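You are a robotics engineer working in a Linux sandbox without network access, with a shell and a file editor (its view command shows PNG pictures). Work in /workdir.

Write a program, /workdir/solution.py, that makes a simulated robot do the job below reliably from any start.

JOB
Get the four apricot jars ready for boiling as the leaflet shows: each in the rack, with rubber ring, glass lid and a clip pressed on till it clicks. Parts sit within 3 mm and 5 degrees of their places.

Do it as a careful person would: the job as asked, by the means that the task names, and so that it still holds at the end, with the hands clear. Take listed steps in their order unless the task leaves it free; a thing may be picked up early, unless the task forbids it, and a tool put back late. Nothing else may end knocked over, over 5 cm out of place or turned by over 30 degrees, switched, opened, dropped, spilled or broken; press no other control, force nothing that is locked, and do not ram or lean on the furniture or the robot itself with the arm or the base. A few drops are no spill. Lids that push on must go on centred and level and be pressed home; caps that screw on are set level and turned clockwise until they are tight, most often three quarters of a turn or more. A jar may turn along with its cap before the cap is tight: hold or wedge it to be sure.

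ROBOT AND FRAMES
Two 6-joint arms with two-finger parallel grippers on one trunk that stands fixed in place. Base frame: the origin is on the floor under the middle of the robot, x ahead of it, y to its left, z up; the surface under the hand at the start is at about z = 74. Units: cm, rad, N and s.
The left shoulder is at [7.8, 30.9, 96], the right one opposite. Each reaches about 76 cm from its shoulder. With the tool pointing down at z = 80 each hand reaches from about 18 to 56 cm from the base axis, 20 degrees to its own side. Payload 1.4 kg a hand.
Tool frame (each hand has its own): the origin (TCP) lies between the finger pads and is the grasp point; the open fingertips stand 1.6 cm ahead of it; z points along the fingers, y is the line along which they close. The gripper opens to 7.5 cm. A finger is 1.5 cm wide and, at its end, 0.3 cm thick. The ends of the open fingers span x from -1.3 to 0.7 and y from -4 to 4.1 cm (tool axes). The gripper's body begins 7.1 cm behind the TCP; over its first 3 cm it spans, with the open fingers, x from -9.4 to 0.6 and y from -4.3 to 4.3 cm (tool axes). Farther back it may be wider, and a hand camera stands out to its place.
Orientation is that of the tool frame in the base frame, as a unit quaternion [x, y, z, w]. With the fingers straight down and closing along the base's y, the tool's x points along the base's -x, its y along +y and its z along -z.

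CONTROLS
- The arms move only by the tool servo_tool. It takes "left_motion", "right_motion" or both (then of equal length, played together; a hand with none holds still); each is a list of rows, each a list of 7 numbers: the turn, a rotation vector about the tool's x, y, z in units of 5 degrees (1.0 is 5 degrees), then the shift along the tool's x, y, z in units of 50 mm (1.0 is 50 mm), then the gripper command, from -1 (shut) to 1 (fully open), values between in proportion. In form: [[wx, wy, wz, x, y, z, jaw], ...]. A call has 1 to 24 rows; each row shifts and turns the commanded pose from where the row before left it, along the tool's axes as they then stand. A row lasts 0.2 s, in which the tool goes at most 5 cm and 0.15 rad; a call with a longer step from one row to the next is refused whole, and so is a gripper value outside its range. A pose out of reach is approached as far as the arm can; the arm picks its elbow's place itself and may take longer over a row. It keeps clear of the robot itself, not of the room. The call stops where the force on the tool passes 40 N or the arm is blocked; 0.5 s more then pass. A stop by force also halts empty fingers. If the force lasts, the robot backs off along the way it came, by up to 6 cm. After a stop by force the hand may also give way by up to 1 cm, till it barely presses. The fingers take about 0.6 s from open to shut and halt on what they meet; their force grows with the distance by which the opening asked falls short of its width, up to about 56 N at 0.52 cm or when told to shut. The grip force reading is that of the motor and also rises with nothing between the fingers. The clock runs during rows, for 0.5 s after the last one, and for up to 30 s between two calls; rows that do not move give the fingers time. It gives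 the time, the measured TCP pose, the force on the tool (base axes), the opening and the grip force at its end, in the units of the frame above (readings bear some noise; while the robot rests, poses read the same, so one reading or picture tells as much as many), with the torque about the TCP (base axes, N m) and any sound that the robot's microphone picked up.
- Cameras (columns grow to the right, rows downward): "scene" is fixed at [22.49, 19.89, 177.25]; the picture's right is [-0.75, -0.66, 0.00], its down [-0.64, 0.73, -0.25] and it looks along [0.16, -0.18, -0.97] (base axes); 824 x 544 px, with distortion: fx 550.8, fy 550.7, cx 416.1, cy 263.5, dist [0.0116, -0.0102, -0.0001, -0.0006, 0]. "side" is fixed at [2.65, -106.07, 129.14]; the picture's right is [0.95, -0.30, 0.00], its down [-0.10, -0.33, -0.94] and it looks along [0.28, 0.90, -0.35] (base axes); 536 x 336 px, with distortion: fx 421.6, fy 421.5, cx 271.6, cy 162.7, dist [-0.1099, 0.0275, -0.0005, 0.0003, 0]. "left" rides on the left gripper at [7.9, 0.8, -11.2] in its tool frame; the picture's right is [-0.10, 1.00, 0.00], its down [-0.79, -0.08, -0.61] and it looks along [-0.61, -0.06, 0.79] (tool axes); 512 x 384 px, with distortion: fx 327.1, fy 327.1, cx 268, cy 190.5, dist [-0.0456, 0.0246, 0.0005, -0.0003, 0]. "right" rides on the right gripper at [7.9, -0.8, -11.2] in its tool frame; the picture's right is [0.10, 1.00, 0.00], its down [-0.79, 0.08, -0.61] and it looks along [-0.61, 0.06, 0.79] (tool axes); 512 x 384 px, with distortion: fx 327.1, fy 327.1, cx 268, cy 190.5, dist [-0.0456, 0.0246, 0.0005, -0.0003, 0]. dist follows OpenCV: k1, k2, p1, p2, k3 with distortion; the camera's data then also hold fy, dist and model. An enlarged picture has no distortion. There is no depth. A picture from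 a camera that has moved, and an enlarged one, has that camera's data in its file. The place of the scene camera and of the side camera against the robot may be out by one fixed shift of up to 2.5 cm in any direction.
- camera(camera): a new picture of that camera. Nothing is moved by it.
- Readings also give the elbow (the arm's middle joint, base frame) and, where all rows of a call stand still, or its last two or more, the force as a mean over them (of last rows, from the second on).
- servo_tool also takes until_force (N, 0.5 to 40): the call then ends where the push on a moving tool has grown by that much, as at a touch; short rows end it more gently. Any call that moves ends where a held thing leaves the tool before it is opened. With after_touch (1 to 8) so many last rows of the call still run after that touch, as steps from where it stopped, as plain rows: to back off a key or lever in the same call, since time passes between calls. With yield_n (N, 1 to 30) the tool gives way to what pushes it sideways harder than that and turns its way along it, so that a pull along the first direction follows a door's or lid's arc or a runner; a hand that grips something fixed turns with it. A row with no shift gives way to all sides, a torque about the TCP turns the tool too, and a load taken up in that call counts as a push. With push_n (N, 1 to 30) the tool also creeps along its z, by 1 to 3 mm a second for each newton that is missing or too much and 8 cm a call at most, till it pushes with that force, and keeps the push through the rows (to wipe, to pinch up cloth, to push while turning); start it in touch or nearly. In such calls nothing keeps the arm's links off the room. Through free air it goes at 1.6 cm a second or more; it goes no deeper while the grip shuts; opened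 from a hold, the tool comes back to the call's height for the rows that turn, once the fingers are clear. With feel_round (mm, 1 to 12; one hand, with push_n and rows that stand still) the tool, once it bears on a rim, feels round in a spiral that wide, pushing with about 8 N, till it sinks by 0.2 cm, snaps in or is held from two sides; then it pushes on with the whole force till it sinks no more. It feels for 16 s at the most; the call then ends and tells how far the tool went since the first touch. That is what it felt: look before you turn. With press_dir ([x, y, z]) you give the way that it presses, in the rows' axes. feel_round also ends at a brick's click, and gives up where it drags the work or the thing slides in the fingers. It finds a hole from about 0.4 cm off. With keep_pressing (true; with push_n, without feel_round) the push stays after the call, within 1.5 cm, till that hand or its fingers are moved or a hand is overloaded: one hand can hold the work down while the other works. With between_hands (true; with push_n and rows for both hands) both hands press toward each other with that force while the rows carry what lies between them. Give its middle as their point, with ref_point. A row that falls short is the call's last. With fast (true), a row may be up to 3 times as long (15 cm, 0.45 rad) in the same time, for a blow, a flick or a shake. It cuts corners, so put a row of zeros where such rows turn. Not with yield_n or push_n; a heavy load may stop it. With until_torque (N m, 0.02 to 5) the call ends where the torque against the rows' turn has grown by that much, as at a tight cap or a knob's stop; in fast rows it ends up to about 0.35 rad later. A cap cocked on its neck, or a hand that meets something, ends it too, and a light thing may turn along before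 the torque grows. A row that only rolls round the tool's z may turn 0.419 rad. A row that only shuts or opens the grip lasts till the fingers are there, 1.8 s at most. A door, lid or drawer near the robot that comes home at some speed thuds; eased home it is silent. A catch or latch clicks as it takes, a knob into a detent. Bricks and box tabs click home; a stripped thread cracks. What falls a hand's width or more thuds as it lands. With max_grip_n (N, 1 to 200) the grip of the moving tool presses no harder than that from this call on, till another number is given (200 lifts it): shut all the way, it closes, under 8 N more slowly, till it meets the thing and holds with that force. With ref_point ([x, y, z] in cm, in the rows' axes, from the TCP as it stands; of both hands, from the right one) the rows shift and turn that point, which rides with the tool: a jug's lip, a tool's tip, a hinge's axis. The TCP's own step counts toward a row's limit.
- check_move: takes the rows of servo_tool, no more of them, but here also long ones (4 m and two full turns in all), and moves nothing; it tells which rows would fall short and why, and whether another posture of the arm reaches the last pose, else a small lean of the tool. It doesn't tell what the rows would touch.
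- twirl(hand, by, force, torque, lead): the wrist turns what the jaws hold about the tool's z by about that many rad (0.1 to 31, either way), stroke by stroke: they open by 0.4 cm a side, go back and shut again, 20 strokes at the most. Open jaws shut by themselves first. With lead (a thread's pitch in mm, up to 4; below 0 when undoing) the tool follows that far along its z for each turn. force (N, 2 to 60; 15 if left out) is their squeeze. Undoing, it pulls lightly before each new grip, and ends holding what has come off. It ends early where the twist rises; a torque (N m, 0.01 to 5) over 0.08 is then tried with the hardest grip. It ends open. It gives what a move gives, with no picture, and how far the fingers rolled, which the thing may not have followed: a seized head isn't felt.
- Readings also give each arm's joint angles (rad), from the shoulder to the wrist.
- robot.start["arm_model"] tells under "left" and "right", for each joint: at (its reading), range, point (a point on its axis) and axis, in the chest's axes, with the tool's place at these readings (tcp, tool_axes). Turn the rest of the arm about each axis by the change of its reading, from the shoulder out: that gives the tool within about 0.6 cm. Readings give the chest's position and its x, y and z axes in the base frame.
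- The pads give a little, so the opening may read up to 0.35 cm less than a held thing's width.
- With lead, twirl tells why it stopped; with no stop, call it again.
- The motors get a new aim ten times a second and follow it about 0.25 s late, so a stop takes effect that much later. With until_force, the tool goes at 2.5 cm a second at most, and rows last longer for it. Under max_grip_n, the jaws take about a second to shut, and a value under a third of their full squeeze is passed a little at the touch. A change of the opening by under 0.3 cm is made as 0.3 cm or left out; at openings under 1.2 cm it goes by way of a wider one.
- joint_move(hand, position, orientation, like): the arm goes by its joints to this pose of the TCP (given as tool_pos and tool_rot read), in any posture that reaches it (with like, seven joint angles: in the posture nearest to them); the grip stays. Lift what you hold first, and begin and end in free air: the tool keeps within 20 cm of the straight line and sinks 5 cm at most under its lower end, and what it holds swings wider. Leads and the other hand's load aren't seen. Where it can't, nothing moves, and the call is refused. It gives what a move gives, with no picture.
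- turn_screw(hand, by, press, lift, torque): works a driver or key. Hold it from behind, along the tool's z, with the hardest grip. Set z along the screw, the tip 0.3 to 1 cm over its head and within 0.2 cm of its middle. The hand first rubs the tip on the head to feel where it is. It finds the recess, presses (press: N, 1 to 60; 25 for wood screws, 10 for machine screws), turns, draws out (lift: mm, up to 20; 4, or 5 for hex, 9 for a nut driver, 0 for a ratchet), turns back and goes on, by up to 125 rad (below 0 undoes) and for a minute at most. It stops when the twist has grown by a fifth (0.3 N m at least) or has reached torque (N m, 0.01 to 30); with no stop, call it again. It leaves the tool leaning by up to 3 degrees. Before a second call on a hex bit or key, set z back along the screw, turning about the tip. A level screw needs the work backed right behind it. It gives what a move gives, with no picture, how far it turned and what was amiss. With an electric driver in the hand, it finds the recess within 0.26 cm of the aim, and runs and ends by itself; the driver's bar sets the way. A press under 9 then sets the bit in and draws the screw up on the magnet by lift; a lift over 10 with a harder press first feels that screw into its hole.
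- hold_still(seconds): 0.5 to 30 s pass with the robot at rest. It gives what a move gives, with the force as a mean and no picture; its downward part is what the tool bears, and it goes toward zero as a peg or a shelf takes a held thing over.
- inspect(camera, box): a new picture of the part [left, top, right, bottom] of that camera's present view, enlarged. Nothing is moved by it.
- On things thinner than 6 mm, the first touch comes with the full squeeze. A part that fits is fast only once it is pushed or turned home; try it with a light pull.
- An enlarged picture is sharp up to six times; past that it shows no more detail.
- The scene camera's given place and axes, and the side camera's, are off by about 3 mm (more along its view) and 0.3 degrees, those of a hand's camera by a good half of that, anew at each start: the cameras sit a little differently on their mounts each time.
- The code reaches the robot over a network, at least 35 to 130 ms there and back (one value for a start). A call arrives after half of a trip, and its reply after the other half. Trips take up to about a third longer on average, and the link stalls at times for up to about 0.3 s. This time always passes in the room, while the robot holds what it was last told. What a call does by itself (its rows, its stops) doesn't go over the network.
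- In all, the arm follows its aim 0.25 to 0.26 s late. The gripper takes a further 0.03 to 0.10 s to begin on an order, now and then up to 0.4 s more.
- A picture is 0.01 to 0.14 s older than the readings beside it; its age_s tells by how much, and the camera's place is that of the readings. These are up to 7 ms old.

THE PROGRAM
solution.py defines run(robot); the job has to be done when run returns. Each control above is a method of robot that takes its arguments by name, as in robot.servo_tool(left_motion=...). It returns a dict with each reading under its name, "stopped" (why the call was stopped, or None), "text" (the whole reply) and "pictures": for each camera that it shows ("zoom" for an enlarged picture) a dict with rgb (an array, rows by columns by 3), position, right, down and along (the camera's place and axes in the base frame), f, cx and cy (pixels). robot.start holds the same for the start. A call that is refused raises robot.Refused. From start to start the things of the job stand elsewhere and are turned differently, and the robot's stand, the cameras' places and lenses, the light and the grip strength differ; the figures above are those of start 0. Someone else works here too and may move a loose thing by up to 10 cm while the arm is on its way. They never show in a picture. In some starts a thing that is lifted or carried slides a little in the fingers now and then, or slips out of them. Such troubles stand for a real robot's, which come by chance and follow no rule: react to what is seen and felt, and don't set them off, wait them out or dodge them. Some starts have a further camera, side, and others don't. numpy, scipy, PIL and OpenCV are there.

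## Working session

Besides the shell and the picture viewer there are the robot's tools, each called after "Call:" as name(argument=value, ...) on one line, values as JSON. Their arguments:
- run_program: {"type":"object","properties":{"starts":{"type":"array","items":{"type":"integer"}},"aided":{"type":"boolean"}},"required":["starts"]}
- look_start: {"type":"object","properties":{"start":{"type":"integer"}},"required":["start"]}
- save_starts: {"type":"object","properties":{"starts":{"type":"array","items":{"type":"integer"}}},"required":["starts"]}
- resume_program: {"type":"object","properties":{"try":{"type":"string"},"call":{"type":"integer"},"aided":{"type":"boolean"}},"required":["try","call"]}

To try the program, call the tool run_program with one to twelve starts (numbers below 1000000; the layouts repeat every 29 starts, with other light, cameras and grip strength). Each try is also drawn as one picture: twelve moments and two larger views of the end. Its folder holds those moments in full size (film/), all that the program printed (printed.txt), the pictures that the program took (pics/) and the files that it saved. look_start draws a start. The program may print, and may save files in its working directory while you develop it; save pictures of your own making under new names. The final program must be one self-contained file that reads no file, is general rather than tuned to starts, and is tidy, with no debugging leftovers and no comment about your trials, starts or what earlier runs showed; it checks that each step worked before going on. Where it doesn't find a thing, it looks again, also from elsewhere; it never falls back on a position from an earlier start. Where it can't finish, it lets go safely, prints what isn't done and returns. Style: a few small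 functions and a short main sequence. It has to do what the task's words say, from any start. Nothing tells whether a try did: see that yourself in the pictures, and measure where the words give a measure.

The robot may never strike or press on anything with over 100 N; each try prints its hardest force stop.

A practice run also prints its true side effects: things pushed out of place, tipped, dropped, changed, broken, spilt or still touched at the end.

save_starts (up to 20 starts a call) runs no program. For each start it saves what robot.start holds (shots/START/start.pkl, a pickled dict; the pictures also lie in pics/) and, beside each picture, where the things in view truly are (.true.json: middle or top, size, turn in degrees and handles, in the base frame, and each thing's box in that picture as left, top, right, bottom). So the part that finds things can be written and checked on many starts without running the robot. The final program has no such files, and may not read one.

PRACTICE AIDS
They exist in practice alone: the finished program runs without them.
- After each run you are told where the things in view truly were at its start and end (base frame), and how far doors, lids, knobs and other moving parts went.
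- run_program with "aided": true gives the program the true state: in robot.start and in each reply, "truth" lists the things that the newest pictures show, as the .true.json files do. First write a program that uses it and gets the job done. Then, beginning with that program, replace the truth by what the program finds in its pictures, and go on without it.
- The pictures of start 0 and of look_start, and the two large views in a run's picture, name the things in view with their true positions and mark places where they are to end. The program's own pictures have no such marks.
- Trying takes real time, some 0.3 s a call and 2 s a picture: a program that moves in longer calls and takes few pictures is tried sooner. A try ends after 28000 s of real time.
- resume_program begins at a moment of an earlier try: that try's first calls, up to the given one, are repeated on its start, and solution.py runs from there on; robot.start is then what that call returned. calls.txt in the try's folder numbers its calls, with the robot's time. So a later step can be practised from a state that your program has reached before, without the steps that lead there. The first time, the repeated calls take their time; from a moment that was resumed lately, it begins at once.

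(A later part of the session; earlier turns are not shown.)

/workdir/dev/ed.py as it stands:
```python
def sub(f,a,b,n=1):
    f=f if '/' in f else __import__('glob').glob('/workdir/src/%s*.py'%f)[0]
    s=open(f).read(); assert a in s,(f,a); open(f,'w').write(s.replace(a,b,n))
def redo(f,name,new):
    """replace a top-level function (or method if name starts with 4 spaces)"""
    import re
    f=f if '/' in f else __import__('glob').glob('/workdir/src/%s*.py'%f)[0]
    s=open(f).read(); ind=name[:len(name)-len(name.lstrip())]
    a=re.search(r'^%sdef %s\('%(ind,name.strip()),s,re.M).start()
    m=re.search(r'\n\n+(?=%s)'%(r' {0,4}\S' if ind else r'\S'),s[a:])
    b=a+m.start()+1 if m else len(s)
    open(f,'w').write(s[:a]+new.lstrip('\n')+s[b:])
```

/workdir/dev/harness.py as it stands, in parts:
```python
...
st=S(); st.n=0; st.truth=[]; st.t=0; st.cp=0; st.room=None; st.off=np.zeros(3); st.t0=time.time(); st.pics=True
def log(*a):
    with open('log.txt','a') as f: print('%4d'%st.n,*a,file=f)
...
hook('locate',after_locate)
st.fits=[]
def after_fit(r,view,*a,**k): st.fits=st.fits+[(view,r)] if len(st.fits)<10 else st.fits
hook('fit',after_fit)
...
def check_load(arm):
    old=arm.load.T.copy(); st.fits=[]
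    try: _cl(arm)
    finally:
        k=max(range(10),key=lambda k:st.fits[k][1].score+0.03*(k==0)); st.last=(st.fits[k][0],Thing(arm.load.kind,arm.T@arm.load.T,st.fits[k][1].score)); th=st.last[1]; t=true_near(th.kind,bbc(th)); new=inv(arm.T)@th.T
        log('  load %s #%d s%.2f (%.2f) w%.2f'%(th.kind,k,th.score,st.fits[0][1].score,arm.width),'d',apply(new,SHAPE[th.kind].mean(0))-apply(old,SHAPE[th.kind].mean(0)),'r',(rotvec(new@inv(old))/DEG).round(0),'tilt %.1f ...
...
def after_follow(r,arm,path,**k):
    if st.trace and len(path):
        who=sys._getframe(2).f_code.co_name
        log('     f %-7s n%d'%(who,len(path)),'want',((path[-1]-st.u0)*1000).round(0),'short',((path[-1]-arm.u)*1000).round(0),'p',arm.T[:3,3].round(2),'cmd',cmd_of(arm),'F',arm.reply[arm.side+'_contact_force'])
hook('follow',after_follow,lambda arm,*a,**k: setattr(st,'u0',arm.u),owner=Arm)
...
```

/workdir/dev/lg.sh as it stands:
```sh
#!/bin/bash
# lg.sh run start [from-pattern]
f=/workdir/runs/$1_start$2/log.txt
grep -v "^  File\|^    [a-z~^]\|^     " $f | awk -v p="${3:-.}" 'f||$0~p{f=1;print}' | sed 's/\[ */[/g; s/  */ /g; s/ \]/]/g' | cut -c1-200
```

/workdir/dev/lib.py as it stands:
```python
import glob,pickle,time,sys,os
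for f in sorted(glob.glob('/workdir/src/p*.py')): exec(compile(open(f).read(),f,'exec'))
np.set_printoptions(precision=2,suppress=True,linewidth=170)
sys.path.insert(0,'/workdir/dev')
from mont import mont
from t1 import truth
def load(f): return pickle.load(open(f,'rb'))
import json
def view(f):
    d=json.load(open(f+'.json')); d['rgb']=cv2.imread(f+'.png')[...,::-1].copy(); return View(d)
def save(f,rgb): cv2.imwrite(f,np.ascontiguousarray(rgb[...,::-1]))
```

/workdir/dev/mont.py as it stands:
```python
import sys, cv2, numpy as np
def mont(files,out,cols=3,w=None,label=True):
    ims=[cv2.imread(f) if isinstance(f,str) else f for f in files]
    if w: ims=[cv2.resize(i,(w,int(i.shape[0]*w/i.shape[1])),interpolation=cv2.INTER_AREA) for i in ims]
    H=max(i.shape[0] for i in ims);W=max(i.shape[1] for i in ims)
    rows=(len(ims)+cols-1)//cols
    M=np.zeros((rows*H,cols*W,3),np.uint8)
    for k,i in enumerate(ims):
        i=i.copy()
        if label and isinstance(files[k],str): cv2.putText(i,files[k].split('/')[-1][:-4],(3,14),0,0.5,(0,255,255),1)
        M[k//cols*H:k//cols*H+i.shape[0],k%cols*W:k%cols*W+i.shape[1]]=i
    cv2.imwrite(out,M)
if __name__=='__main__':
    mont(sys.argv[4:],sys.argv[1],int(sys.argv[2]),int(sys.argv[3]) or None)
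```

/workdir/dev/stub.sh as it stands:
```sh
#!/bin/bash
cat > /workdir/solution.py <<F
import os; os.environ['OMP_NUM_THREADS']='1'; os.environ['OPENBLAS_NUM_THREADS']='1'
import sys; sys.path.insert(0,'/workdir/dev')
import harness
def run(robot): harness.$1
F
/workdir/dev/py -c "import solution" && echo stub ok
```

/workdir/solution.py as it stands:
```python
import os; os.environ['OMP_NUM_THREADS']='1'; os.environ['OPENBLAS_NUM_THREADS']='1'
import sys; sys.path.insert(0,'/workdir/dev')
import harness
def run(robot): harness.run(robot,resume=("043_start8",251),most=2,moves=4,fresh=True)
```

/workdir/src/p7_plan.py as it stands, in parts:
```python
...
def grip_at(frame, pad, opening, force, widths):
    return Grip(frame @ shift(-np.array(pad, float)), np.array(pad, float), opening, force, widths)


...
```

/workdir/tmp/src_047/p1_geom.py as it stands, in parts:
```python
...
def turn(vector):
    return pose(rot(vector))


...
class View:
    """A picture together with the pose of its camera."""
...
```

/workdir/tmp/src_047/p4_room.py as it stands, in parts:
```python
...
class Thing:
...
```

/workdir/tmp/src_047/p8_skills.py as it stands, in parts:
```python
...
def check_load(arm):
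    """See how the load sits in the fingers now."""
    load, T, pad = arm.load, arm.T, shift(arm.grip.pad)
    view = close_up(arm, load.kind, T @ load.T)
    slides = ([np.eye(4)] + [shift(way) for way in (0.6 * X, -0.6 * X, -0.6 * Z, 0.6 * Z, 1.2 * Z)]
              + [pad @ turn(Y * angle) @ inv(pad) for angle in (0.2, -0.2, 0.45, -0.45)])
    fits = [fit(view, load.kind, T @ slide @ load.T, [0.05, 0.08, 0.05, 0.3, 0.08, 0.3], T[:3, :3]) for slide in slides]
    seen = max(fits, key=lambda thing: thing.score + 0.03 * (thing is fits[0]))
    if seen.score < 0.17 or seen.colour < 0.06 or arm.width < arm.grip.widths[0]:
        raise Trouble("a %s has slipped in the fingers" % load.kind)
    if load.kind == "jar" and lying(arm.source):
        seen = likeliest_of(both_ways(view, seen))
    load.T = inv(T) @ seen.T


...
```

View /workdir/tmp/m.jpg

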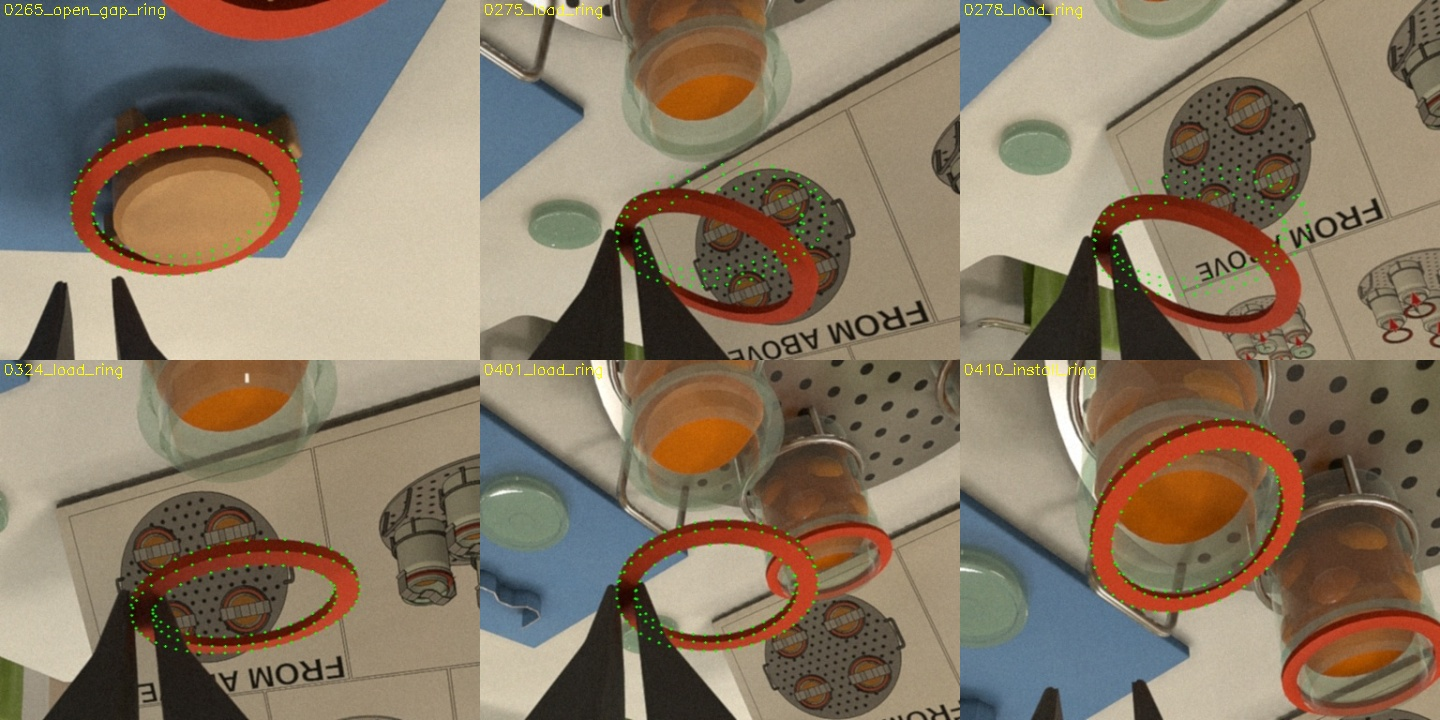

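```bash
cd /workdir && cat > tmp/e.py <<'E'
from ed import *
sub('p8','''              + [pad @ turn(Y * angle) @ inv(pad) for angle in (0.2, -0.2, 0.45, -0.45)])''','''              + [pad @ turn(axis * angle) @ inv(pad) for axis in ([Y, X] if load.kind == "ring" else [Y])
                 for angle in (0.2, -0.2, 0.45, -0.45)])''')
sub('/workdir/dev/harness.py','if len(st.fits)<10 else','if len(st.fits)<st.nf else')
sub('/workdir/dev/harness.py','st.fits=[]\ndef after_fit','st.fits=[]; st.nf=10\ndef after_fit')
sub('/workdir/dev/harness.py','old=arm.load.T.copy(); st.fits=[]','old=arm.load.T.copy(); st.fits=[]; st.nf=14 if arm.load.kind=="ring" else 10')
sub('/workdir/dev/harness.py','k=max(range(10)','k=max(range(st.nf)')
sub('/workdir/dev/harness.py',"'f %-7s n%d'" if 0 else "log('     f %-7s","log('     f %-7s") if 0 else None
E
dev/py tmp/e.py && sed -i 's/\\|^     " \$f/\\|^     \\|^ *[0-9]* *f " $f/' dev/lg.sh && cat dev/lg.sh && cat > tmp/a.py <<'E'
from lib import *
for n in ('0275','0278','0324'):
    d=load('runs/048_start8/dump/%s_load_ring.pkl'%n)
    class A: pass
    a=A(); a.T=d['tool']; a.load=Thing('ring',d['old']); a.width=0.5; a.grip=grip_at(np.eye(4),(0.1,0,1.2),1.1,15,(0.2,0.8))
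    a.look=lambda p: View(d['pic'],d['T'],d['white'])
    check_load(a); th=Thing('ring',a.T@a.load.T); print(th.tilt/DEG, th.middle)
E
dev/py tmp/a.py && dev/stub.sh 'run(robot,most=10)'
```

```text
#!/bin/bash
# lg.sh run start [from-pattern]
f=/workdir/runs/$1_start$2/log.txt
grep -v "^  File\|^    [a-z~^]\|^     \|^ *[0-9]* *f " $f | awk -v p="${3:-.}" 'f||$0~p{f=1;print}' | sed 's/\[ */[/g; s/  */ /g; s/ \]/]/g' | cut -c1-200
27.033968571722177 [55.41  8.05 89.11]
28.7727279217503 [55.09  8.14 94.95]
4.733038369378142 [55.94  8.   88.61]
stub ok
```

Call:
run_program(starts=[62,66,52,58,60,39,56], aided=true)

```text
start 62: the program ran to its end; ended at 1182 s after 818 calls; force stops 0; side effects: none; picture: runs/049_start62/film.png
truly, at the start (base frame, cm): boiling rack middle [45.3, 19.2, 76.4], turned -10.0 degrees; apricot jar middle [28.8, 38.7, 79.0], turned -90.0 degrees; rubber ring middle [28.8, 48.5, 75.9], turned -90.0 degrees; glass lid middle [28.8, -0.5, 75.4], turned -90.0 degrees; apricot jar middle [36.6, 38.7, 79.0], turned -90.0 degrees; rubber ring middle [36.6, 48.5, 75.9], turned -90.0 degrees; glass lid middle [36.6, -0.5, 75.4], turned -90.0 degrees; apricot jar middle [44.4, 38.7, 79.0], turned -90.0 degrees; rubber ring middle [44.4, 48.5, 75.9], turned -90.0 degrees; glass lid middle [44.4, -0.5, 75.4], turned -90.0 degrees; apricot jar middle [60.7, 51.0, 78.2], turned 177.0 degrees; rubber ring middle [52.2, 48.5, 75.9], turned -90.0 degrees; glass lid middle [59.4, -0.7, 74.6], turned -19.0 degrees; spring clip middle [25.6, -9.6, 75.6], turned 52.0 degrees; spring clip middle [48.5, -10.8, 75.6], turned -58.0 degrees; spring clip middle [49.1, -18.3, 75.3], turned 35.0 degrees
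truly, at the end (base frame, cm): boiling rack middle [45.3, 19.2, 76.4], turned -10.0 degrees; apricot jar middle [39.6, 15.1, 79.1], turned 171.0 degrees; rubber ring middle [41.4, 25.0, 82.5], turned 175.0 degrees; glass lid middle [39.7, 15.1, 83.3], turned -38.0 degrees; apricot jar middle [49.4, 13.5, 79.1], turned -133.0 degrees; rubber ring middle [39.6, 15.1, 82.5], turned -142.0 degrees; glass lid middle [49.4, 13.5, 83.3], turned -74.0 degrees; apricot jar middle [51.1, 23.3, 79.1], turned -124.0 degrees; rubber ring middle [51.1, 23.3, 82.5], turned -121.0 degrees; glass lid middle [51.1, 23.3, 83.3], turned -65.0 degrees; apricot jar middle [41.3, 25.0, 79.1], turned 147.0 degrees; rubber ring middle [49.4, 13.5, 82.5], turned -132.0 degrees; glass lid middle [41.4, 25.0, 83.3], turned 1.0 degrees; spring clip middle [39.6, 15.1, 83.2], turned 172.0 degrees; spring clip middle [51.1, 23.3, 83.2], turned 170.0 degrees; spring clip middle [41.3, 25.0, 83.2], turned 170.0 degrees

start 66: the program ran to its end; ended at 1440 s after 966 calls; force stops 0; side effects: boil clip3 is still touched; picture: runs/049_start66/film.png
truly, at the start (base frame, cm): boiling rack middle [51.8, 12.5, 76.4], turned -90.0 degrees; apricot jar middle [32.8, 34.9, 79.0], turned -94.0 degrees; rubber ring middle [33.5, 44.6, 75.9], turned -94.0 degrees; glass lid middle [30.8, -2.7, 75.3], turned -156.0 degrees; apricot jar middle [40.6, 34.3, 79.0], turned -94.0 degrees; rubber ring middle [41.3, 44.1, 75.9], turned -94.0 degrees; glass lid middle [40.4, -6.3, 75.4], turned -89.0 degrees; apricot jar middle [48.4, 33.8, 79.0], turned -94.0 degrees; rubber ring middle [49.1, 43.5, 75.9], turned -94.0 degrees; glass lid middle [48.2, -6.2, 75.4], turned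 -89.0 degrees; apricot jar middle [65.9, 40.2, 78.2], turned 178.0 degrees; rubber ring middle [56.9, 43.0, 75.9], turned -94.0 degrees; glass lid middle [66.6, -12.1, 74.6], turned 104.0 degrees; spring clip middle [36.8, -13.7, 75.6], turned 121.0 degrees; spring clip middle [40.8, -21.9, 75.5], turned -118.0 degrees; spring clip middle [44.4, -14.1, 75.6], turned 150.0 degrees
truly, at the end (base frame, cm): boiling rack middle [51.8, 12.5, 76.4], turned -90.0 degrees; apricot jar middle [56.8, 7.5, 79.1], turned -108.0 degrees; rubber ring middle [46.7, 17.3, 82.5], turned -125.0 degrees; glass lid middle [56.9, 17.5, 83.3], turned -124.0 degrees; apricot jar middle [56.8, 17.5, 79.1], turned -118.0 degrees; rubber ring middle [46.8, 7.5, 82.5], turned -140.0 degrees; glass lid middle [56.9, 7.5, 83.3], turned -83.0 degrees; apricot jar middle [46.8, 7.6, 79.1], turned -130.0 degrees; rubber ring middle [56.9, 17.5, 82.5], turned -133.0 degrees; glass lid middle [46.7, 7.5, 83.3], turned -111.0 degrees; apricot jar middle [46.8, 17.3, 79.1], turned 164.0 degrees; rubber ring middle [56.9, 7.5, 82.5], turned -112.0 degrees; glass lid middle [46.8, 17.3, 83.3], turned 51.0 degrees; spring clip middle [34.8, -13.4, 75.6], turned 135.0 degrees; spring clip middle [56.8, 7.5, 83.2], turned -90.0 degrees; spring clip middle [44.1, -12.6, 75.6], turned -150.0 degrees

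start 52: the program ran to its end; ended at 1462 s after 1036 calls; force stops 1, the hardest at 40 N; side effects: none; picture: runs/049_start52/film.png
truly, at the start (base frame, cm): boiling rack middle [40.0, 19.0, 76.4], turned -90.0 degrees; apricot jar middle [23.8, 38.7, 79.0], turned -90.0 degrees; rubber ring middle [23.8, 48.5, 75.9], turned -90.0 degrees; glass lid middle [23.6, 0.6, 75.4], turned -88.0 degrees; apricot jar middle [31.6, 38.7, 79.0], turned -90.0 degrees; rubber ring middle [31.6, 48.5, 75.9], turned -90.0 degrees; glass lid middle [31.4, 0.8, 75.4], turned -88.0 degrees; apricot jar middle [39.4, 38.7, 79.0], turned -90.0 degrees; rubber ring middle [39.4, 48.5, 75.9], turned -90.0 degrees; glass lid middle [39.2, 1.0, 75.4], turned -88.0 degrees; apricot jar middle [47.6, 40.2, 79.0], turned 7.0 degrees; rubber ring middle [47.2, 48.5, 75.9], turned -90.0 degrees; glass lid middle [54.0, 1.1, 74.6], turned 117.0 degrees; spring clip middle [19.0, -7.4, 75.4], turned -132.0 degrees; spring clip middle [30.5, -12.3, 75.6], turned 162.0 degrees; spring clip middle [40.1, -8.0, 75.6], turned -149.0 degrees
truly, at the end (base frame, cm): boiling rack middle [40.0, 19.0, 76.4], turned -90.0 degrees; apricot jar middle [34.9, 24.0, 79.1], turned -79.0 degrees; rubber ring middle [34.9, 24.0, 82.5], turned 172.0 degrees; glass lid middle [34.9, 23.9, 83.3], turned -56.0 degrees; apricot jar middle [35.0, 13.9, 79.1], turned -162.0 degrees; rubber ring middle [34.9, 13.9, 82.5], turned 147.0 degrees; glass lid middle [44.9, 24.0, 83.3], turned -62.0 degrees; apricot jar middle [45.0, 23.9, 79.1], turned -107.0 degrees; rubber ring middle [44.9, 23.9, 82.5], turned -106.0 degrees; glass lid middle [35.0, 13.9, 83.3], turned -72.0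 degrees; apricot jar middle [45.0, 14.1, 79.1], turned -22.0 degrees; rubber ring middle [45.0, 14.2, 82.5], turned -134.0 degrees; glass lid middle [45.0, 14.2, 83.3], turned 116.0 degrees; spring clip middle [19.0, -7.4, 75.4], turned -131.0 degrees; spring clip middle [35.0, 13.9, 83.2], turned -90.0 degrees; spring clip middle [45.0, 14.1, 83.2], turned -90.0 degrees

start 58: the program ran to its end; ended at 573 s after 371 calls; force stops 0; side effects: none; picture: runs/049_start58/film.png
truly, at the start (base frame, cm): boiling rack middle [45.1, 9.7, 76.4], turned -94.0 degrees; apricot jar middle [28.8, 28.7, 79.0], turned -90.0 degrees; rubber ring middle [28.7, 38.5, 75.9], turned -90.0 degrees; glass lid middle [25.5, -6.9, 75.1], turned -57.0 degrees; apricot jar middle [36.6, 28.7, 79.0], turned -90.0 degrees; rubber ring middle [36.5, 38.5, 75.9], turned -90.0 degrees; glass lid middle [36.6, -10.5, 75.4], turned -90.0 degrees; apricot jar middle [44.6, 30.6, 79.0], turned 167.0 degrees; rubber ring middle [44.3, 38.5, 75.9], turned -90.0 degrees; glass lid middle [44.4, -10.5, 75.4], turned -90.0 degrees; apricot jar middle [60.2, 29.8, 76.8], turned -85.0 degrees; rubber ring middle [52.1, 38.5, 75.9], turned -90.0 degrees; glass lid middle [66.7, -13.1, 74.6], turned -11.0 degrees; spring clip middle [49.9, -28.2, 75.4], turned 46.0 degrees; spring clip middle [37.4, -24.8, 75.6], turned 56.0 degrees; spring clip middle [29.2, -21.0, 75.6], turned -46.0 degrees
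truly, at the end (base frame, cm): boiling rack middle [45.1, 9.7, 76.4], turned -94.0 degrees; apricot jar middle [39.7, 4.9, 79.1], turned -70.0 degrees; rubber ring middle [28.6, 38.5, 75.9], turned -90.0 degrees; glass lid middle [25.5, -6.9, 75.1], turned -57.0 degrees; apricot jar middle [50.5, 14.3, 79.1], turned -115.0 degrees; rubber ring middle [36.4, 38.5, 75.9], turned -90.0 degrees; glass lid middle [36.6, -10.5, 75.4], turned -90.0 degrees; apricot jar middle [49.8, 4.3, 79.1], turned 134.0 degrees; rubber ring middle [44.2, 38.5, 75.9], turned -90.0 degrees; glass lid middle [44.4, -10.5, 75.4], turned -90.0 degrees; apricot jar middle [29.9, 18.3, 78.2], turned 57.0 degrees; rubber ring middle [52.0, 38.5, 75.9], turned -90.0 degrees; glass lid middle [66.7, -13.1, 74.6], turned -11.0 degrees; spring clip middle [49.9, -28.2, 75.4], turned 46.0 degrees; spring clip middle [37.4, -24.8, 75.6], turned 56.0 degrees; spring clip middle [29.2, -21.0, 75.6], turned -46.0 degrees

start 60: the program ran to its end; ended at 969 s after 686 calls; force stops 0; side effects: none; picture: runs/049_start60/film.png
truly, at the start (base frame, cm): boiling rack middle [44.4, 8.3, 76.4], turned -89.0 degrees; apricot jar middle [28.4, 30.4, 79.0], turned -171.0 degrees; rubber ring middle [29.0, 38.3, 75.9], turned -90.0 degrees; glass lid middle [26.0, -14.1, 75.4], turned -160.0 degrees; apricot jar middle [36.8, 28.5, 79.0], turned -90.0 degrees; rubber ring middle [36.8, 38.3, 75.9], turned -90.0 degrees; glass lid middle [37.2, -11.6, 75.4], turned -88.0 degrees; apricot jar middle [44.6, 28.6, 79.0], turned -90.0 degrees; rubber ring middle [44.6, 38.4, 75.9], turned -90.0 degrees; glass lid middle [45.0, -11.3, 75.4], turned -88.0 degrees; apricot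 jar middle [58.7, 30.1, 78.6], turned 9.0 degrees; rubber ring middle [52.4, 38.4, 75.9], turned -90.0 degrees; glass lid middle [55.1, -12.7, 75.4], turned -170.0 degrees; spring clip middle [30.9, -27.8, 75.4], turned 69.0 degrees; spring clip middle [37.6, -21.9, 76.4], turned -88.0 degrees; spring clip middle [48.1, -27.5, 75.3], turned 164.0 degrees
truly, at the end (base frame, cm): boiling rack middle [44.4, 8.3, 76.4], turned -89.0 degrees; apricot jar middle [39.4, 13.4, 79.1], turned 84.0 degrees; rubber ring middle [39.4, 13.5, 82.5], turned 172.0 degrees; glass lid middle [49.4, 13.6, 83.3], turned -73.0 degrees; apricot jar middle [49.4, 13.5, 79.1], turned -110.0 degrees; rubber ring middle [49.4, 13.5, 82.5], turned -131.0 degrees; glass lid middle [49.4, 3.4, 83.3], turned -76.0 degrees; apricot jar middle [49.5, 3.3, 79.1], turned -122.0 degrees; rubber ring middle [39.4, 3.5, 82.5], turned -168.0 degrees; glass lid middle [39.4, 3.4, 83.3], turned -127.0 degrees; apricot jar middle [39.5, 3.4, 79.1], turned -20.0 degrees; rubber ring middle [49.5, 3.3, 82.5], turned -131.0 degrees; glass lid middle [39.4, 13.5, 83.3], turned -131.0 degrees; spring clip middle [39.4, 13.4, 83.2], turned -89.0 degrees; spring clip middle [49.5, 3.3, 83.2], turned -88.0 degrees; spring clip middle [49.4, 13.5, 83.2], turned -89.0 degrees

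start 39: the program ran to its end; ended at 373 s after 262 calls; force stops 1, the hardest at 49 N; side effects: none; picture: runs/049_start39/film.png
truly, at the start (base frame, cm): boiling rack middle [57.5, 3.8, 76.4], turned -86.0 degrees; apricot jar middle [38.8, 23.7, 79.0], turned -90.0 degrees; rubber ring middle [38.8, 33.5, 75.9], turned -90.0 degrees; glass lid middle [38.7, -10.7, 75.2], turned -176.0 degrees; apricot jar middle [46.6, 23.7, 79.0], turned -90.0 degrees; rubber ring middle [46.6, 33.5, 75.9], turned -90.0 degrees; glass lid middle [46.6, -15.5, 75.4], turned -90.0 degrees; apricot jar middle [54.4, 23.7, 79.0], turned -90.0 degrees; rubber ring middle [54.4, 33.5, 75.9], turned -90.0 degrees; glass lid middle [55.0, -14.7, 75.4], turned 110.0 degrees; apricot jar middle [63.8, 25.1, 79.0], turned -150.0 degrees; rubber ring middle [62.2, 33.5, 75.9], turned -90.0 degrees; glass lid middle [69.0, -20.5, 74.6], turned 111.0 degrees; spring clip middle [45.4, -28.2, 75.6], turned 1.0 degrees; spring clip middle [59.9, -24.4, 75.6], turned 105.0 degrees; spring clip middle [48.0, -35.2, 74.8], turned 162.0 degrees
truly, at the end (base frame, cm): boiling rack middle [57.5, 3.8, 76.4], turned -86.0 degrees; apricot jar middle [62.7, -0.9, 79.1], turned -132.0 degrees; rubber ring middle [38.8, 33.5, 75.9], turned -90.0 degrees; glass lid middle [38.7, -10.7, 75.2], turned -176.0 degrees; apricot jar middle [62.1, 9.2, 79.1], turned -109.0 degrees; rubber ring middle [46.6, 33.5, 75.9], turned -90.0 degrees; glass lid middle [46.6, -15.5, 75.4], turned -90.0 degrees; apricot jar middle [52.8, -1.4, 79.1], turned -129.0 degrees; rubber ring middle [54.4, 33.5, 75.9], turned -90.0 degrees; glass lid middle [55.0, -14.7, 75.4], turned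 110.0 degrees; apricot jar middle [63.8, 25.1, 79.0], turned -150.0 degrees; rubber ring middle [62.2, 33.5, 75.9], turned -90.0 degrees; glass lid middle [69.0, -20.5, 74.6], turned 111.0 degrees; spring clip middle [45.4, -28.2, 75.6], turned 1.0 degrees; spring clip middle [59.9, -24.4, 75.6], turned 105.0 degrees; spring clip middle [48.0, -35.2, 74.8], turned 162.0 degrees

start 56: the program ran to its end; ended at 1097 s after 723 calls; force stops 0; side effects: none; picture: runs/049_start56/film.png
truly, at the start (base frame, cm): boiling rack middle [39.0, 13.3, 76.4], turned -95.0 degrees; apricot jar middle [23.8, 33.7, 79.0], turned -90.0 degrees; rubber ring middle [23.8, 43.5, 75.9], turned -90.0 degrees; glass lid middle [20.9, -0.8, 75.1], turned -47.0 degrees; apricot jar middle [31.6, 33.7, 79.0], turned -90.0 degrees; rubber ring middle [31.6, 43.5, 75.9], turned -90.0 degrees; glass lid middle [31.6, -5.5, 75.4], turned -90.0 degrees; apricot jar middle [39.4, 33.7, 79.0], turned -90.0 degrees; rubber ring middle [39.4, 43.5, 75.9], turned -90.0 degrees; glass lid middle [39.4, -5.5, 75.4], turned -90.0 degrees; apricot jar middle [47.2, 33.7, 79.0], turned -90.0 degrees; rubber ring middle [47.2, 43.5, 75.9], turned -90.0 degrees; glass lid middle [54.7, -5.7, 74.6], turned -171.0 degrees; spring clip middle [44.2, -17.7, 75.6], turned -101.0 degrees; spring clip middle [32.2, -20.1, 75.6], turned 99.0 degrees; spring clip middle [37.3, -21.7, 75.4], turned 71.0 degrees
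truly, at the end (base frame, cm): boiling rack middle [39.0, 13.3, 76.4], turned -95.0 degrees; apricot jar middle [34.4, 18.7, 79.1], turned -79.0 degrees; rubber ring middle [34.4, 18.8, 82.5], turned 159.0 degrees; glass lid middle [34.5, 18.8, 83.3], turned -104.0 degrees; apricot jar middle [33.7, 8.6, 79.1], turned -152.0 degrees; rubber ring middle [33.7, 8.6, 82.5], turned -142.0 degrees; glass lid middle [43.6, 7.9, 83.3], turned -84.0 degrees; apricot jar middle [44.4, 17.8, 79.1], turned -109.0 degrees; rubber ring middle [44.4, 17.8, 82.5], turned -118.0 degrees; glass lid middle [44.5, 17.9, 83.3], turned -115.0 degrees; apricot jar middle [43.6, 7.8, 79.1], turned -141.0 degrees; rubber ring middle [43.6, 7.8, 82.5], turned -134.0 degrees; glass lid middle [33.6, 8.6, 83.3], turned 156.0 degrees; spring clip middle [43.6, 7.8, 83.2], turned -95.0 degrees; spring clip middle [44.4, 17.8, 83.2], turned -95.0 degrees; spring clip middle [34.4, 18.7, 83.2], turned -95.0 degrees
```

```bash
cd /workdir; for s in 62 66 52 58 60 39 56; do echo "== $s"; grep -i "trouble\|missed\|askew\|leant\|STOP\|END\|TRAVEL [a-z]* [a-z]* hand\|thud" runs/049_start$s/log.txt | grep -v " f " | cut -c1-170; done
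```

```text
== 62
 271   ASKEW ring
 323   ASKEW ring
 345 TROUBLE/PRINT the left hand met something on its way down
 818 TROUBLE/PRINT all four jars are ready
 818 END t 1182 cpu 65 wall 1463
== 66
 214   ASKEW ring
 217 TROUBLE/PRINT a ring is not where it was seen
 275   ASKEW ring
 362   ASKEW ring
 496 TROUBLE/PRINT the seat for a lid is not where it was
 576 TROUBLE/PRINT a clip is not where it was seen
 620 TROUBLE/PRINT a clip is not where it was seen
 707    STOP stopped in row 3 (left hand): the arm was blocked; the commanded pose is now the measured one
 733 TROUBLE/PRINT a clip is not where it was seen
 765 TROUBLE/PRINT a clip is not where it was seen
 785 TROUBLE/PRINT a clip is not where it was seen
 823 TROUBLE/PRINT a clip is not where it was seen
 872 TROUBLE/PRINT a clip is not where it was seen
 918 TROUBLE/PRINT a clip is not where it was seen
 966 TROUBLE/PRINT a clip is not where it was seen
 966 END t 1440 cpu 108 wall 1663
 966 END t 1440 cpu 108 wall 1663
== 52
  39   TRAVEL the left hand has no clear way goal [26.88 44.63 88.  ] [ 0.77 -0.02  2.22  0.99  0.38  1.82] at [13.18 11.99 94.41] [-1.4  -0.32  2.2   1.28 -0.31 -1.66]
 165 TROUBLE/PRINT no jar can be taken
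 218    STOP stopped in row 6 (left hand): the force on the tool passed its limit at 40 N (the readings are from after the stop); the commanded pose is now the measured o
 218   TRAVEL the left hand was held up on its way goal [27.34 42.33 82.21] [ 0.55 -0.07  2.54  0.5   0.21  1.39] at [26.24 41.88 85.01] [ 0.55 -0.15  2.47  0.69  0.2   1
 218 TROUBLE/PRINT the left hand was held up on its way
 338   ASKEW ring
 469   MISSED width 0.0 F [0.7, -0.9, 0.6]
 471 TROUBLE/PRINT the fingers missed a ring
 547   ASKEW ring
 647   ASKEW lid
 654 TROUBLE/PRINT a clip is not where it was seen
 937 TROUBLE/PRINT a clip is not where it was seen
 952 TROUBLE/PRINT a clip is not where it was seen
 973 TROUBLE/PRINT a clip is not where it was seen
 991 TROUBLE/PRINT no clip can be taken
1006 TROUBLE/PRINT no clip can be taken
1021 TROUBLE/PRINT no clip can be taken
1036 TROUBLE/PRINT no clip can be taken
1036 END t 1462 cpu 197 wall 2014
1036 END t 1462 cpu 197 wall 2014
== 58
 205 TROUBLE/PRINT the left hand met something on its way down
 260 TROUBLE/PRINT the left hand met something on its way down
 305   TRAVEL the left hand has no clear way goal [31.71 15.79 85.47] [-0.29 -0.24  2.74  0.11  0.09 -1.53] at [32.43 18.07 85.76] [-0.68 -0.06  2.48  0.38 -0.24  0.93]
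 305 TROUBLE/PRINT the left hand has no clear way
 346 TROUBLE/PRINT the left hand met something on its way down
 371 TROUBLE/PRINT not done: [('jar', 3), ('ring', 0), ('ring', 2), ('ring', 1), ('ring', 3), ('lid', 0), ('lid', 2), ('lid', 1), ('lid', 3), ('clip', 0), ('clip', 2), ('
 371 END t 566 cpu 80 wall 603
== 60
 238   ASKEW ring
 324   ASKEW ring
 686 TROUBLE/PRINT all four jars are ready
 686 END t 969 cpu 56 wall 1181
== 39
 143 TROUBLE/PRINT a jar is not where it was seen
 168 TROUBLE/PRINT no jar can be taken
 195 TROUBLE/PRINT a jar is not where it was seen
 217 TROUBLE/PRINT a jar is not where it was seen
 244    STOP stopped in row 4 (right hand): the force on the tool passed its limit at 49 N (the readings are from after the stop); the commanded pose is now the measured 
 244   TRAVEL the right hand was held up on its way goal [ 25.25 -51.83  81.88] [-1.03  0.97  1.32  1.45 -0.24  0.47] at [ 24.82 -48.19  87.06] [-1.01  0.85  1.41  1.59 -
 244 TROUBLE/PRINT the right hand was held up on its way
 246    TEXT right hand out of reach, approached as far as the arm can: row 1 (row 1: joint 4 at its end (1 is at the shoulder); short by 2.0 cm and 0.052 rad)
 246 TROUBLE/PRINT it found no way there; nothing moved
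 248    TEXT right hand out of reach, approached as far as the arm can: row 1 (row 1: joint 4 at its end (1 is at the shoulder); short by 2.2 cm and 0.035 rad)
 248 TROUBLE/PRINT it found no way there; nothing moved
 250    TEXT right hand out of reach, approached as far as the arm can: row 1 (row 1: joint 4 at its end (1 is at the shoulder); short by 2.1 cm and 0.035 rad)
 250 TROUBLE/PRINT it found no way there; nothing moved
 252    TEXT right hand out of reach, approached as far as the arm can: row 1 (row 1: joint 4 at its end (1 is at the shoulder); short by 2.0 cm and 0.035 rad)
 252 TROUBLE/PRINT it found no way there; nothing moved
 254    TEXT right hand out of reach, approached as far as the arm can: row 1 (row 1: joint 4 at its end (1 is at the shoulder); short by 2.0 cm and 0.035 rad)
 254 TROUBLE/PRINT it found no way there; nothing moved
 256    TEXT right hand out of reach, approached as far as the arm can: row 1 (row 1: joint 4 at its end (1 is at the shoulder); short by 2.1 cm and 0.035 rad)
 256 TROUBLE/PRINT it found no way there; nothing moved
 256 END t 372 cpu 63 wall 402
 256 END t 372 cpu 63 wall 402
== 56
  29   TRAVEL the left hand has no clear way goal [25.09 39.36 95.  ] [ 0.55 -0.26  2.14  1.27  0.34  1.6 ] at [10.37 13.71 94.66] [-1.47 -0.4   2.25  1.28 -0.35 -1.46]
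 197   ASKEW ring
 415 TROUBLE/PRINT the seat for a lid is not where it was
 723 TROUBLE/PRINT all four jars are ready
 723 END t 1097 cpu 63 wall 1338
```

```bash
cd /workdir && dev/lg.sh 049 39 | grep -v "cal \|lowered\|  load\|seat d" | head -70
```

```text
 7 rack [56.74 4.96 74.9] 93.8 [-0.76 1.16 0.]
 23 SURVEY [('jar', 4, 0), ('ring', 4, 0), ('lid', 4, 0), ('clip', 4, 0)]
 24 fingers left 0.82 [-0.05 0.1 0.14]
 42 fingers right 0.75 [-0.06 -0.1 0.]
 58 PLAN jar 0 left [38.2 25. 79.5] tilt 3 yaw 17 lean 45 r9.0 to [62.1 0.3 74.9] yaw -26 lean 43 t 92 cpu 13
 62 see approach jar s0.28 d [-0.3 0.25 -0.13] r2 tilt 1.0 err [0.04 0.3 -0.01] T 0 
 67 hold left 5.66 miss [-0.05 0.01 -0.]
 70 load jar #0 s0.37 (0.37) w5.66 d [-0.05 -0.01 0.02] r [1. 1. 1.] tilt 0.5 err [0.05 -0.27 0.08] T 0
 74 load jar #0 s0.36 (0.36) w5.66 d [-0. -0.02 0.01] r [0. 0. 0.] tilt 1.2 err [0.11 -0.07 0.1] T 1
 86 see install jar s0.40 d [0.15 -0.13 -0.33] r45 tilt 1.3 err [0.24 -0.05 -0.09] T 0 
 86 DONE jar true off [-0.12 -0.04 -0.] tilt 0 yaw 
 86 PLAN jar 2 left [45.9 24.9 79.5] tilt 0 yaw -10 lean 32 r9.5 to [61.4 10.3 74.9] yaw -26 lean 32 t 139 cpu 16
 89 see approach jar s0.49 d [-0.02 0.11 -0.12] r4 tilt 0.7 err [0.05 0.17 -0.01] T 0 
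 96 hold left 5.64 miss [0.09 0. 0.08]
 99 load jar #0 s0.39 (0.39) w5.64 d [-0.07 -0.02 0.07] r [0. -0. 0.] tilt 2.4 err [0.17 -0.04 0.01] T 1
 103 load jar #0 s0.39 (0.39) w5.64 d [-0.01 0. 0.05] r [1. 0. 1.] tilt 0.9 err [0.15 -0.03 0.02] T 0
 115 see install jar s0.42 d [0.17 0.02 0.21] r1 tilt 1.4 err [0.17 -0.02 0.17] T 0 
 115 DONE jar true off [-0.06 0.08 -0.] tilt 0 yaw 
 115 PLAN jar 1 left [53.6 24.9 79.8] tilt 0 yaw -4 lean 26 r9.6 to [52.1 -0.4 74.9] yaw -41 lean 26 t 181 cpu 19
 118 see approach jar s0.54 d [0.06 0.14 -0.48] r1 tilt 0.7 err [0.07 0.2 -0.08] T 0 
 123 hold left 5.65 miss [0. -0.05 -0.01]
 126 load jar #0 s0.44 (0.44) w5.65 d [-0.11 -0.02 0.] r [-0. -0. -1.] tilt 3.3 err [0.14 -0.07 0.11] T 2
 130 load jar #0 s0.41 (0.41) w5.65 d [-0. -0.01 -0.02] r [0. -0. 0.] tilt 3.5 err [0.11 -0.1 0.01] T 2
 138 see install jar s0.50 d [-0.22 0.11 0.03] r2 tilt 0.7 err [-0.08 -0.03 0.27] T 0 
 138 DONE jar true off [-0.04 0.12 -0.] tilt 0 yaw 
 138 PLAN jar 3 right [27.3 -46.6 77.1] tilt 90 yaw -0 lean 40 r7.9 to [40.8 11.2 76.9] yaw 68 lean 39 t 212 cpu 21
 143 see approach jar s0.12 d [4.03 3.83 -0.] r159 tilt 86.8 NONE
 143 TROUBLE/PRINT a jar is not where it was seen
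 148 rack [56.74 4.97 74.9] 93.8 [-0.76 1.16 0.]
 161 SURVEY [('jar', 1, 0), ('ring', 4, 0), ('lid', 4, 0), ('clip', 4, 0)]
 161 PLAN jar 3 right [24.6 -47. 76.7] tilt 89 yaw -0 lean 31 r6.9 to [44.2 19.8 76.9] yaw 68 lean 30 t 237 cpu 31
 164 see approach jar s0.26 d [-5.59 4.35 0.15] r114 tilt 89.3 
 164 PLAN jar 3 right [23.2 -47.2 76.8] tilt 89 yaw -96 lean 38 r6.8 to [51.4 9.6 74.9] yaw 4 lean 52 t 250 cpu 33
 168 see approach jar s0.33 d [1.71 -3.35 -2.09] r18 tilt 83.2 
 168 TROUBLE/PRINT no jar can be taken
 173 rack [56.74 4.97 74.9] 93.8 [-0.76 1.16 0.]
 186 SURVEY [('jar', 1, 0), ('ring', 4, 0), ('lid', 4, 0), ('clip', 4, 0)]
 186 PLAN jar 3 right [27.5 -46.4 77.5] tilt 84 yaw -1 lean 41 r5.5 to [51.4 9.6 74.9] yaw 4 lean 60 t 271 cpu 41
 190 see approach jar s0.46 d [2.68 -4.3 -0.48] r88 tilt 82.6 
 190 PLAN jar 3 right [25.4 -46.4 77.1] tilt 83 yaw -265 lean 36 r5.7 to [51.4 9.6 74.9] yaw 19 lean 52 t 286 cpu 43
 195 see approach jar s0.20 d [0.09 2.71 -1.69] r5 tilt 84.8 NONE
 195 TROUBLE/PRINT a jar is not where it was seen
 201 rack [56.74 4.97 74.9] 93.8 [-0.76 1.16 0.]
 214 SURVEY [('jar', 1, 0), ('ring', 4, 0), ('lid', 4, 0), ('clip', 4, 0)]
 214 PLAN jar 3 right [24.9 -46.6 77.2] tilt 87 yaw -4 lean 39 r7.5 to [44.2 19.8 76.9] yaw 68 lean 41 t 315 cpu 51
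 217 see approach jar s0.18 d [-4.56 2.51 -0.13] r149 tilt 82.3 NONE
 217 TROUBLE/PRINT a jar is not where it was seen
 222 rack [56.74 4.97 74.9] 93.8 [-0.76 1.16 0.]
 235 SURVEY [('jar', 1, 0), ('ring', 4, 0), ('lid', 4, 0), ('clip', 4, 0)]
 235 PLAN jar 3 right [25. -46.9 76.7] tilt 90 yaw -0 lean 35 r8.2 to [44.2 19.8 76.9] yaw 68 lean 30 t 335 cpu 60
 238 see approach jar s0.23 d [-5.61 3.46 0.3] r121 tilt 94.3 
 238 PLAN jar 3 right [23.9 -48.1 76.7] tilt 94 yaw -92 lean 34 r6.8 to [51.4 9.6 74.9] yaw 19 lean 60 t 347 cpu 61
 242 see approach jar s0.35 d [1.1 -3.93 -0.89] r17 tilt 94.7 
 242 PLAN jar 3 right [25.2 -52. 75.8] tilt 95 yaw -89 lean 35 r4.2 to [51.4 9.6 74.9] yaw 4 lean 60 t 359 cpu 63
 244 STOP stopped in row 4 (right hand): the force on the tool passed its limit at 49 N (the readings are from after the stop); the commanded pose is now the measured one
 244 TRAVEL the right hand was held up on its way goal [25.25 -51.83 81.88] [-1.03 0.97 1.32 1.45 -0.24 0.47] at [24.82 -48.19 87.06] [-1.01 0.85 1.41 1.59 -0.31 0.44]
 244 TROUBLE/PRINT the right hand was held up on its way
 246 TEXT right hand out of reach, approached as far as the arm can: row 1 (row 1: joint 4 at its end (1 is at the shoulder); short by 2.0 cm and 0.052 rad)
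 246 TROUBLE/PRINT it found no way there; nothing moved
 248 TEXT right hand out of reach, approached as far as the arm can: row 1 (row 1: joint 4 at its end (1 is at the shoulder); short by 2.2 cm and 0.035 rad)
 248 TROUBLE/PRINT it found no way there; nothing moved
 250 TEXT right hand out of reach, approached as far as the arm can: row 1 (row 1: joint 4 at its end (1 is at the shoulder); short by 2.1 cm and 0.035 rad)
 250 TROUBLE/PRINT it found no way there; nothing moved
 252 TEXT right hand out of reach, approached as far as the arm can: row 1 (row 1: joint 4 at its end (1 is at the shoulder); short by 2.0 cm and 0.035 rad)
 252 TROUBLE/PRINT it found no way there; nothing moved
 254 TEXT right hand out of reach, approached as far as the arm can: row 1 (row 1: joint 4 at its end (1 is at the shoulder); short by 2.0 cm and 0.035 rad)
 254 TROUBLE/PRINT it found no way there; nothing moved
 256 TEXT right hand out of reach, approached as far as the arm can: row 1 (row 1: joint 4 at its end (1 is at the shoulder); short by 2.1 cm and 0.035 rad)
 256 TROUBLE/PRINT it found no way there; nothing moved
 256 END t 372 cpu 63 wall 402
```

```bash
cd /workdir && ls runs/049_start39/pics | head -30; dev/py dev/mont.py tmp/m.jpg 2 760 $(ls runs/049_start39/pics/*scene.png | sed -n 2p) runs/049_start39/ov/0190* 
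```

```text
000_left.json
000_left.png
000_right.json
000_right.png
000_scene.json
000_scene.png
000_side.json
000_side.png
006_scene.json
006_scene.png
007_zoom.json
007_zoom.png
008_scene.json
008_scene.png
009_zoom.json
009_zoom.png
010_zoom.json
010_zoom.png
011_zoom.json
011_zoom.png
012_zoom.json
012_zoom.png
013_zoom.json
013_zoom.png
014_zoom.json
014_zoom.png
015_zoom.json
015_zoom.png
016_zoom.json
016_zoom.png
```

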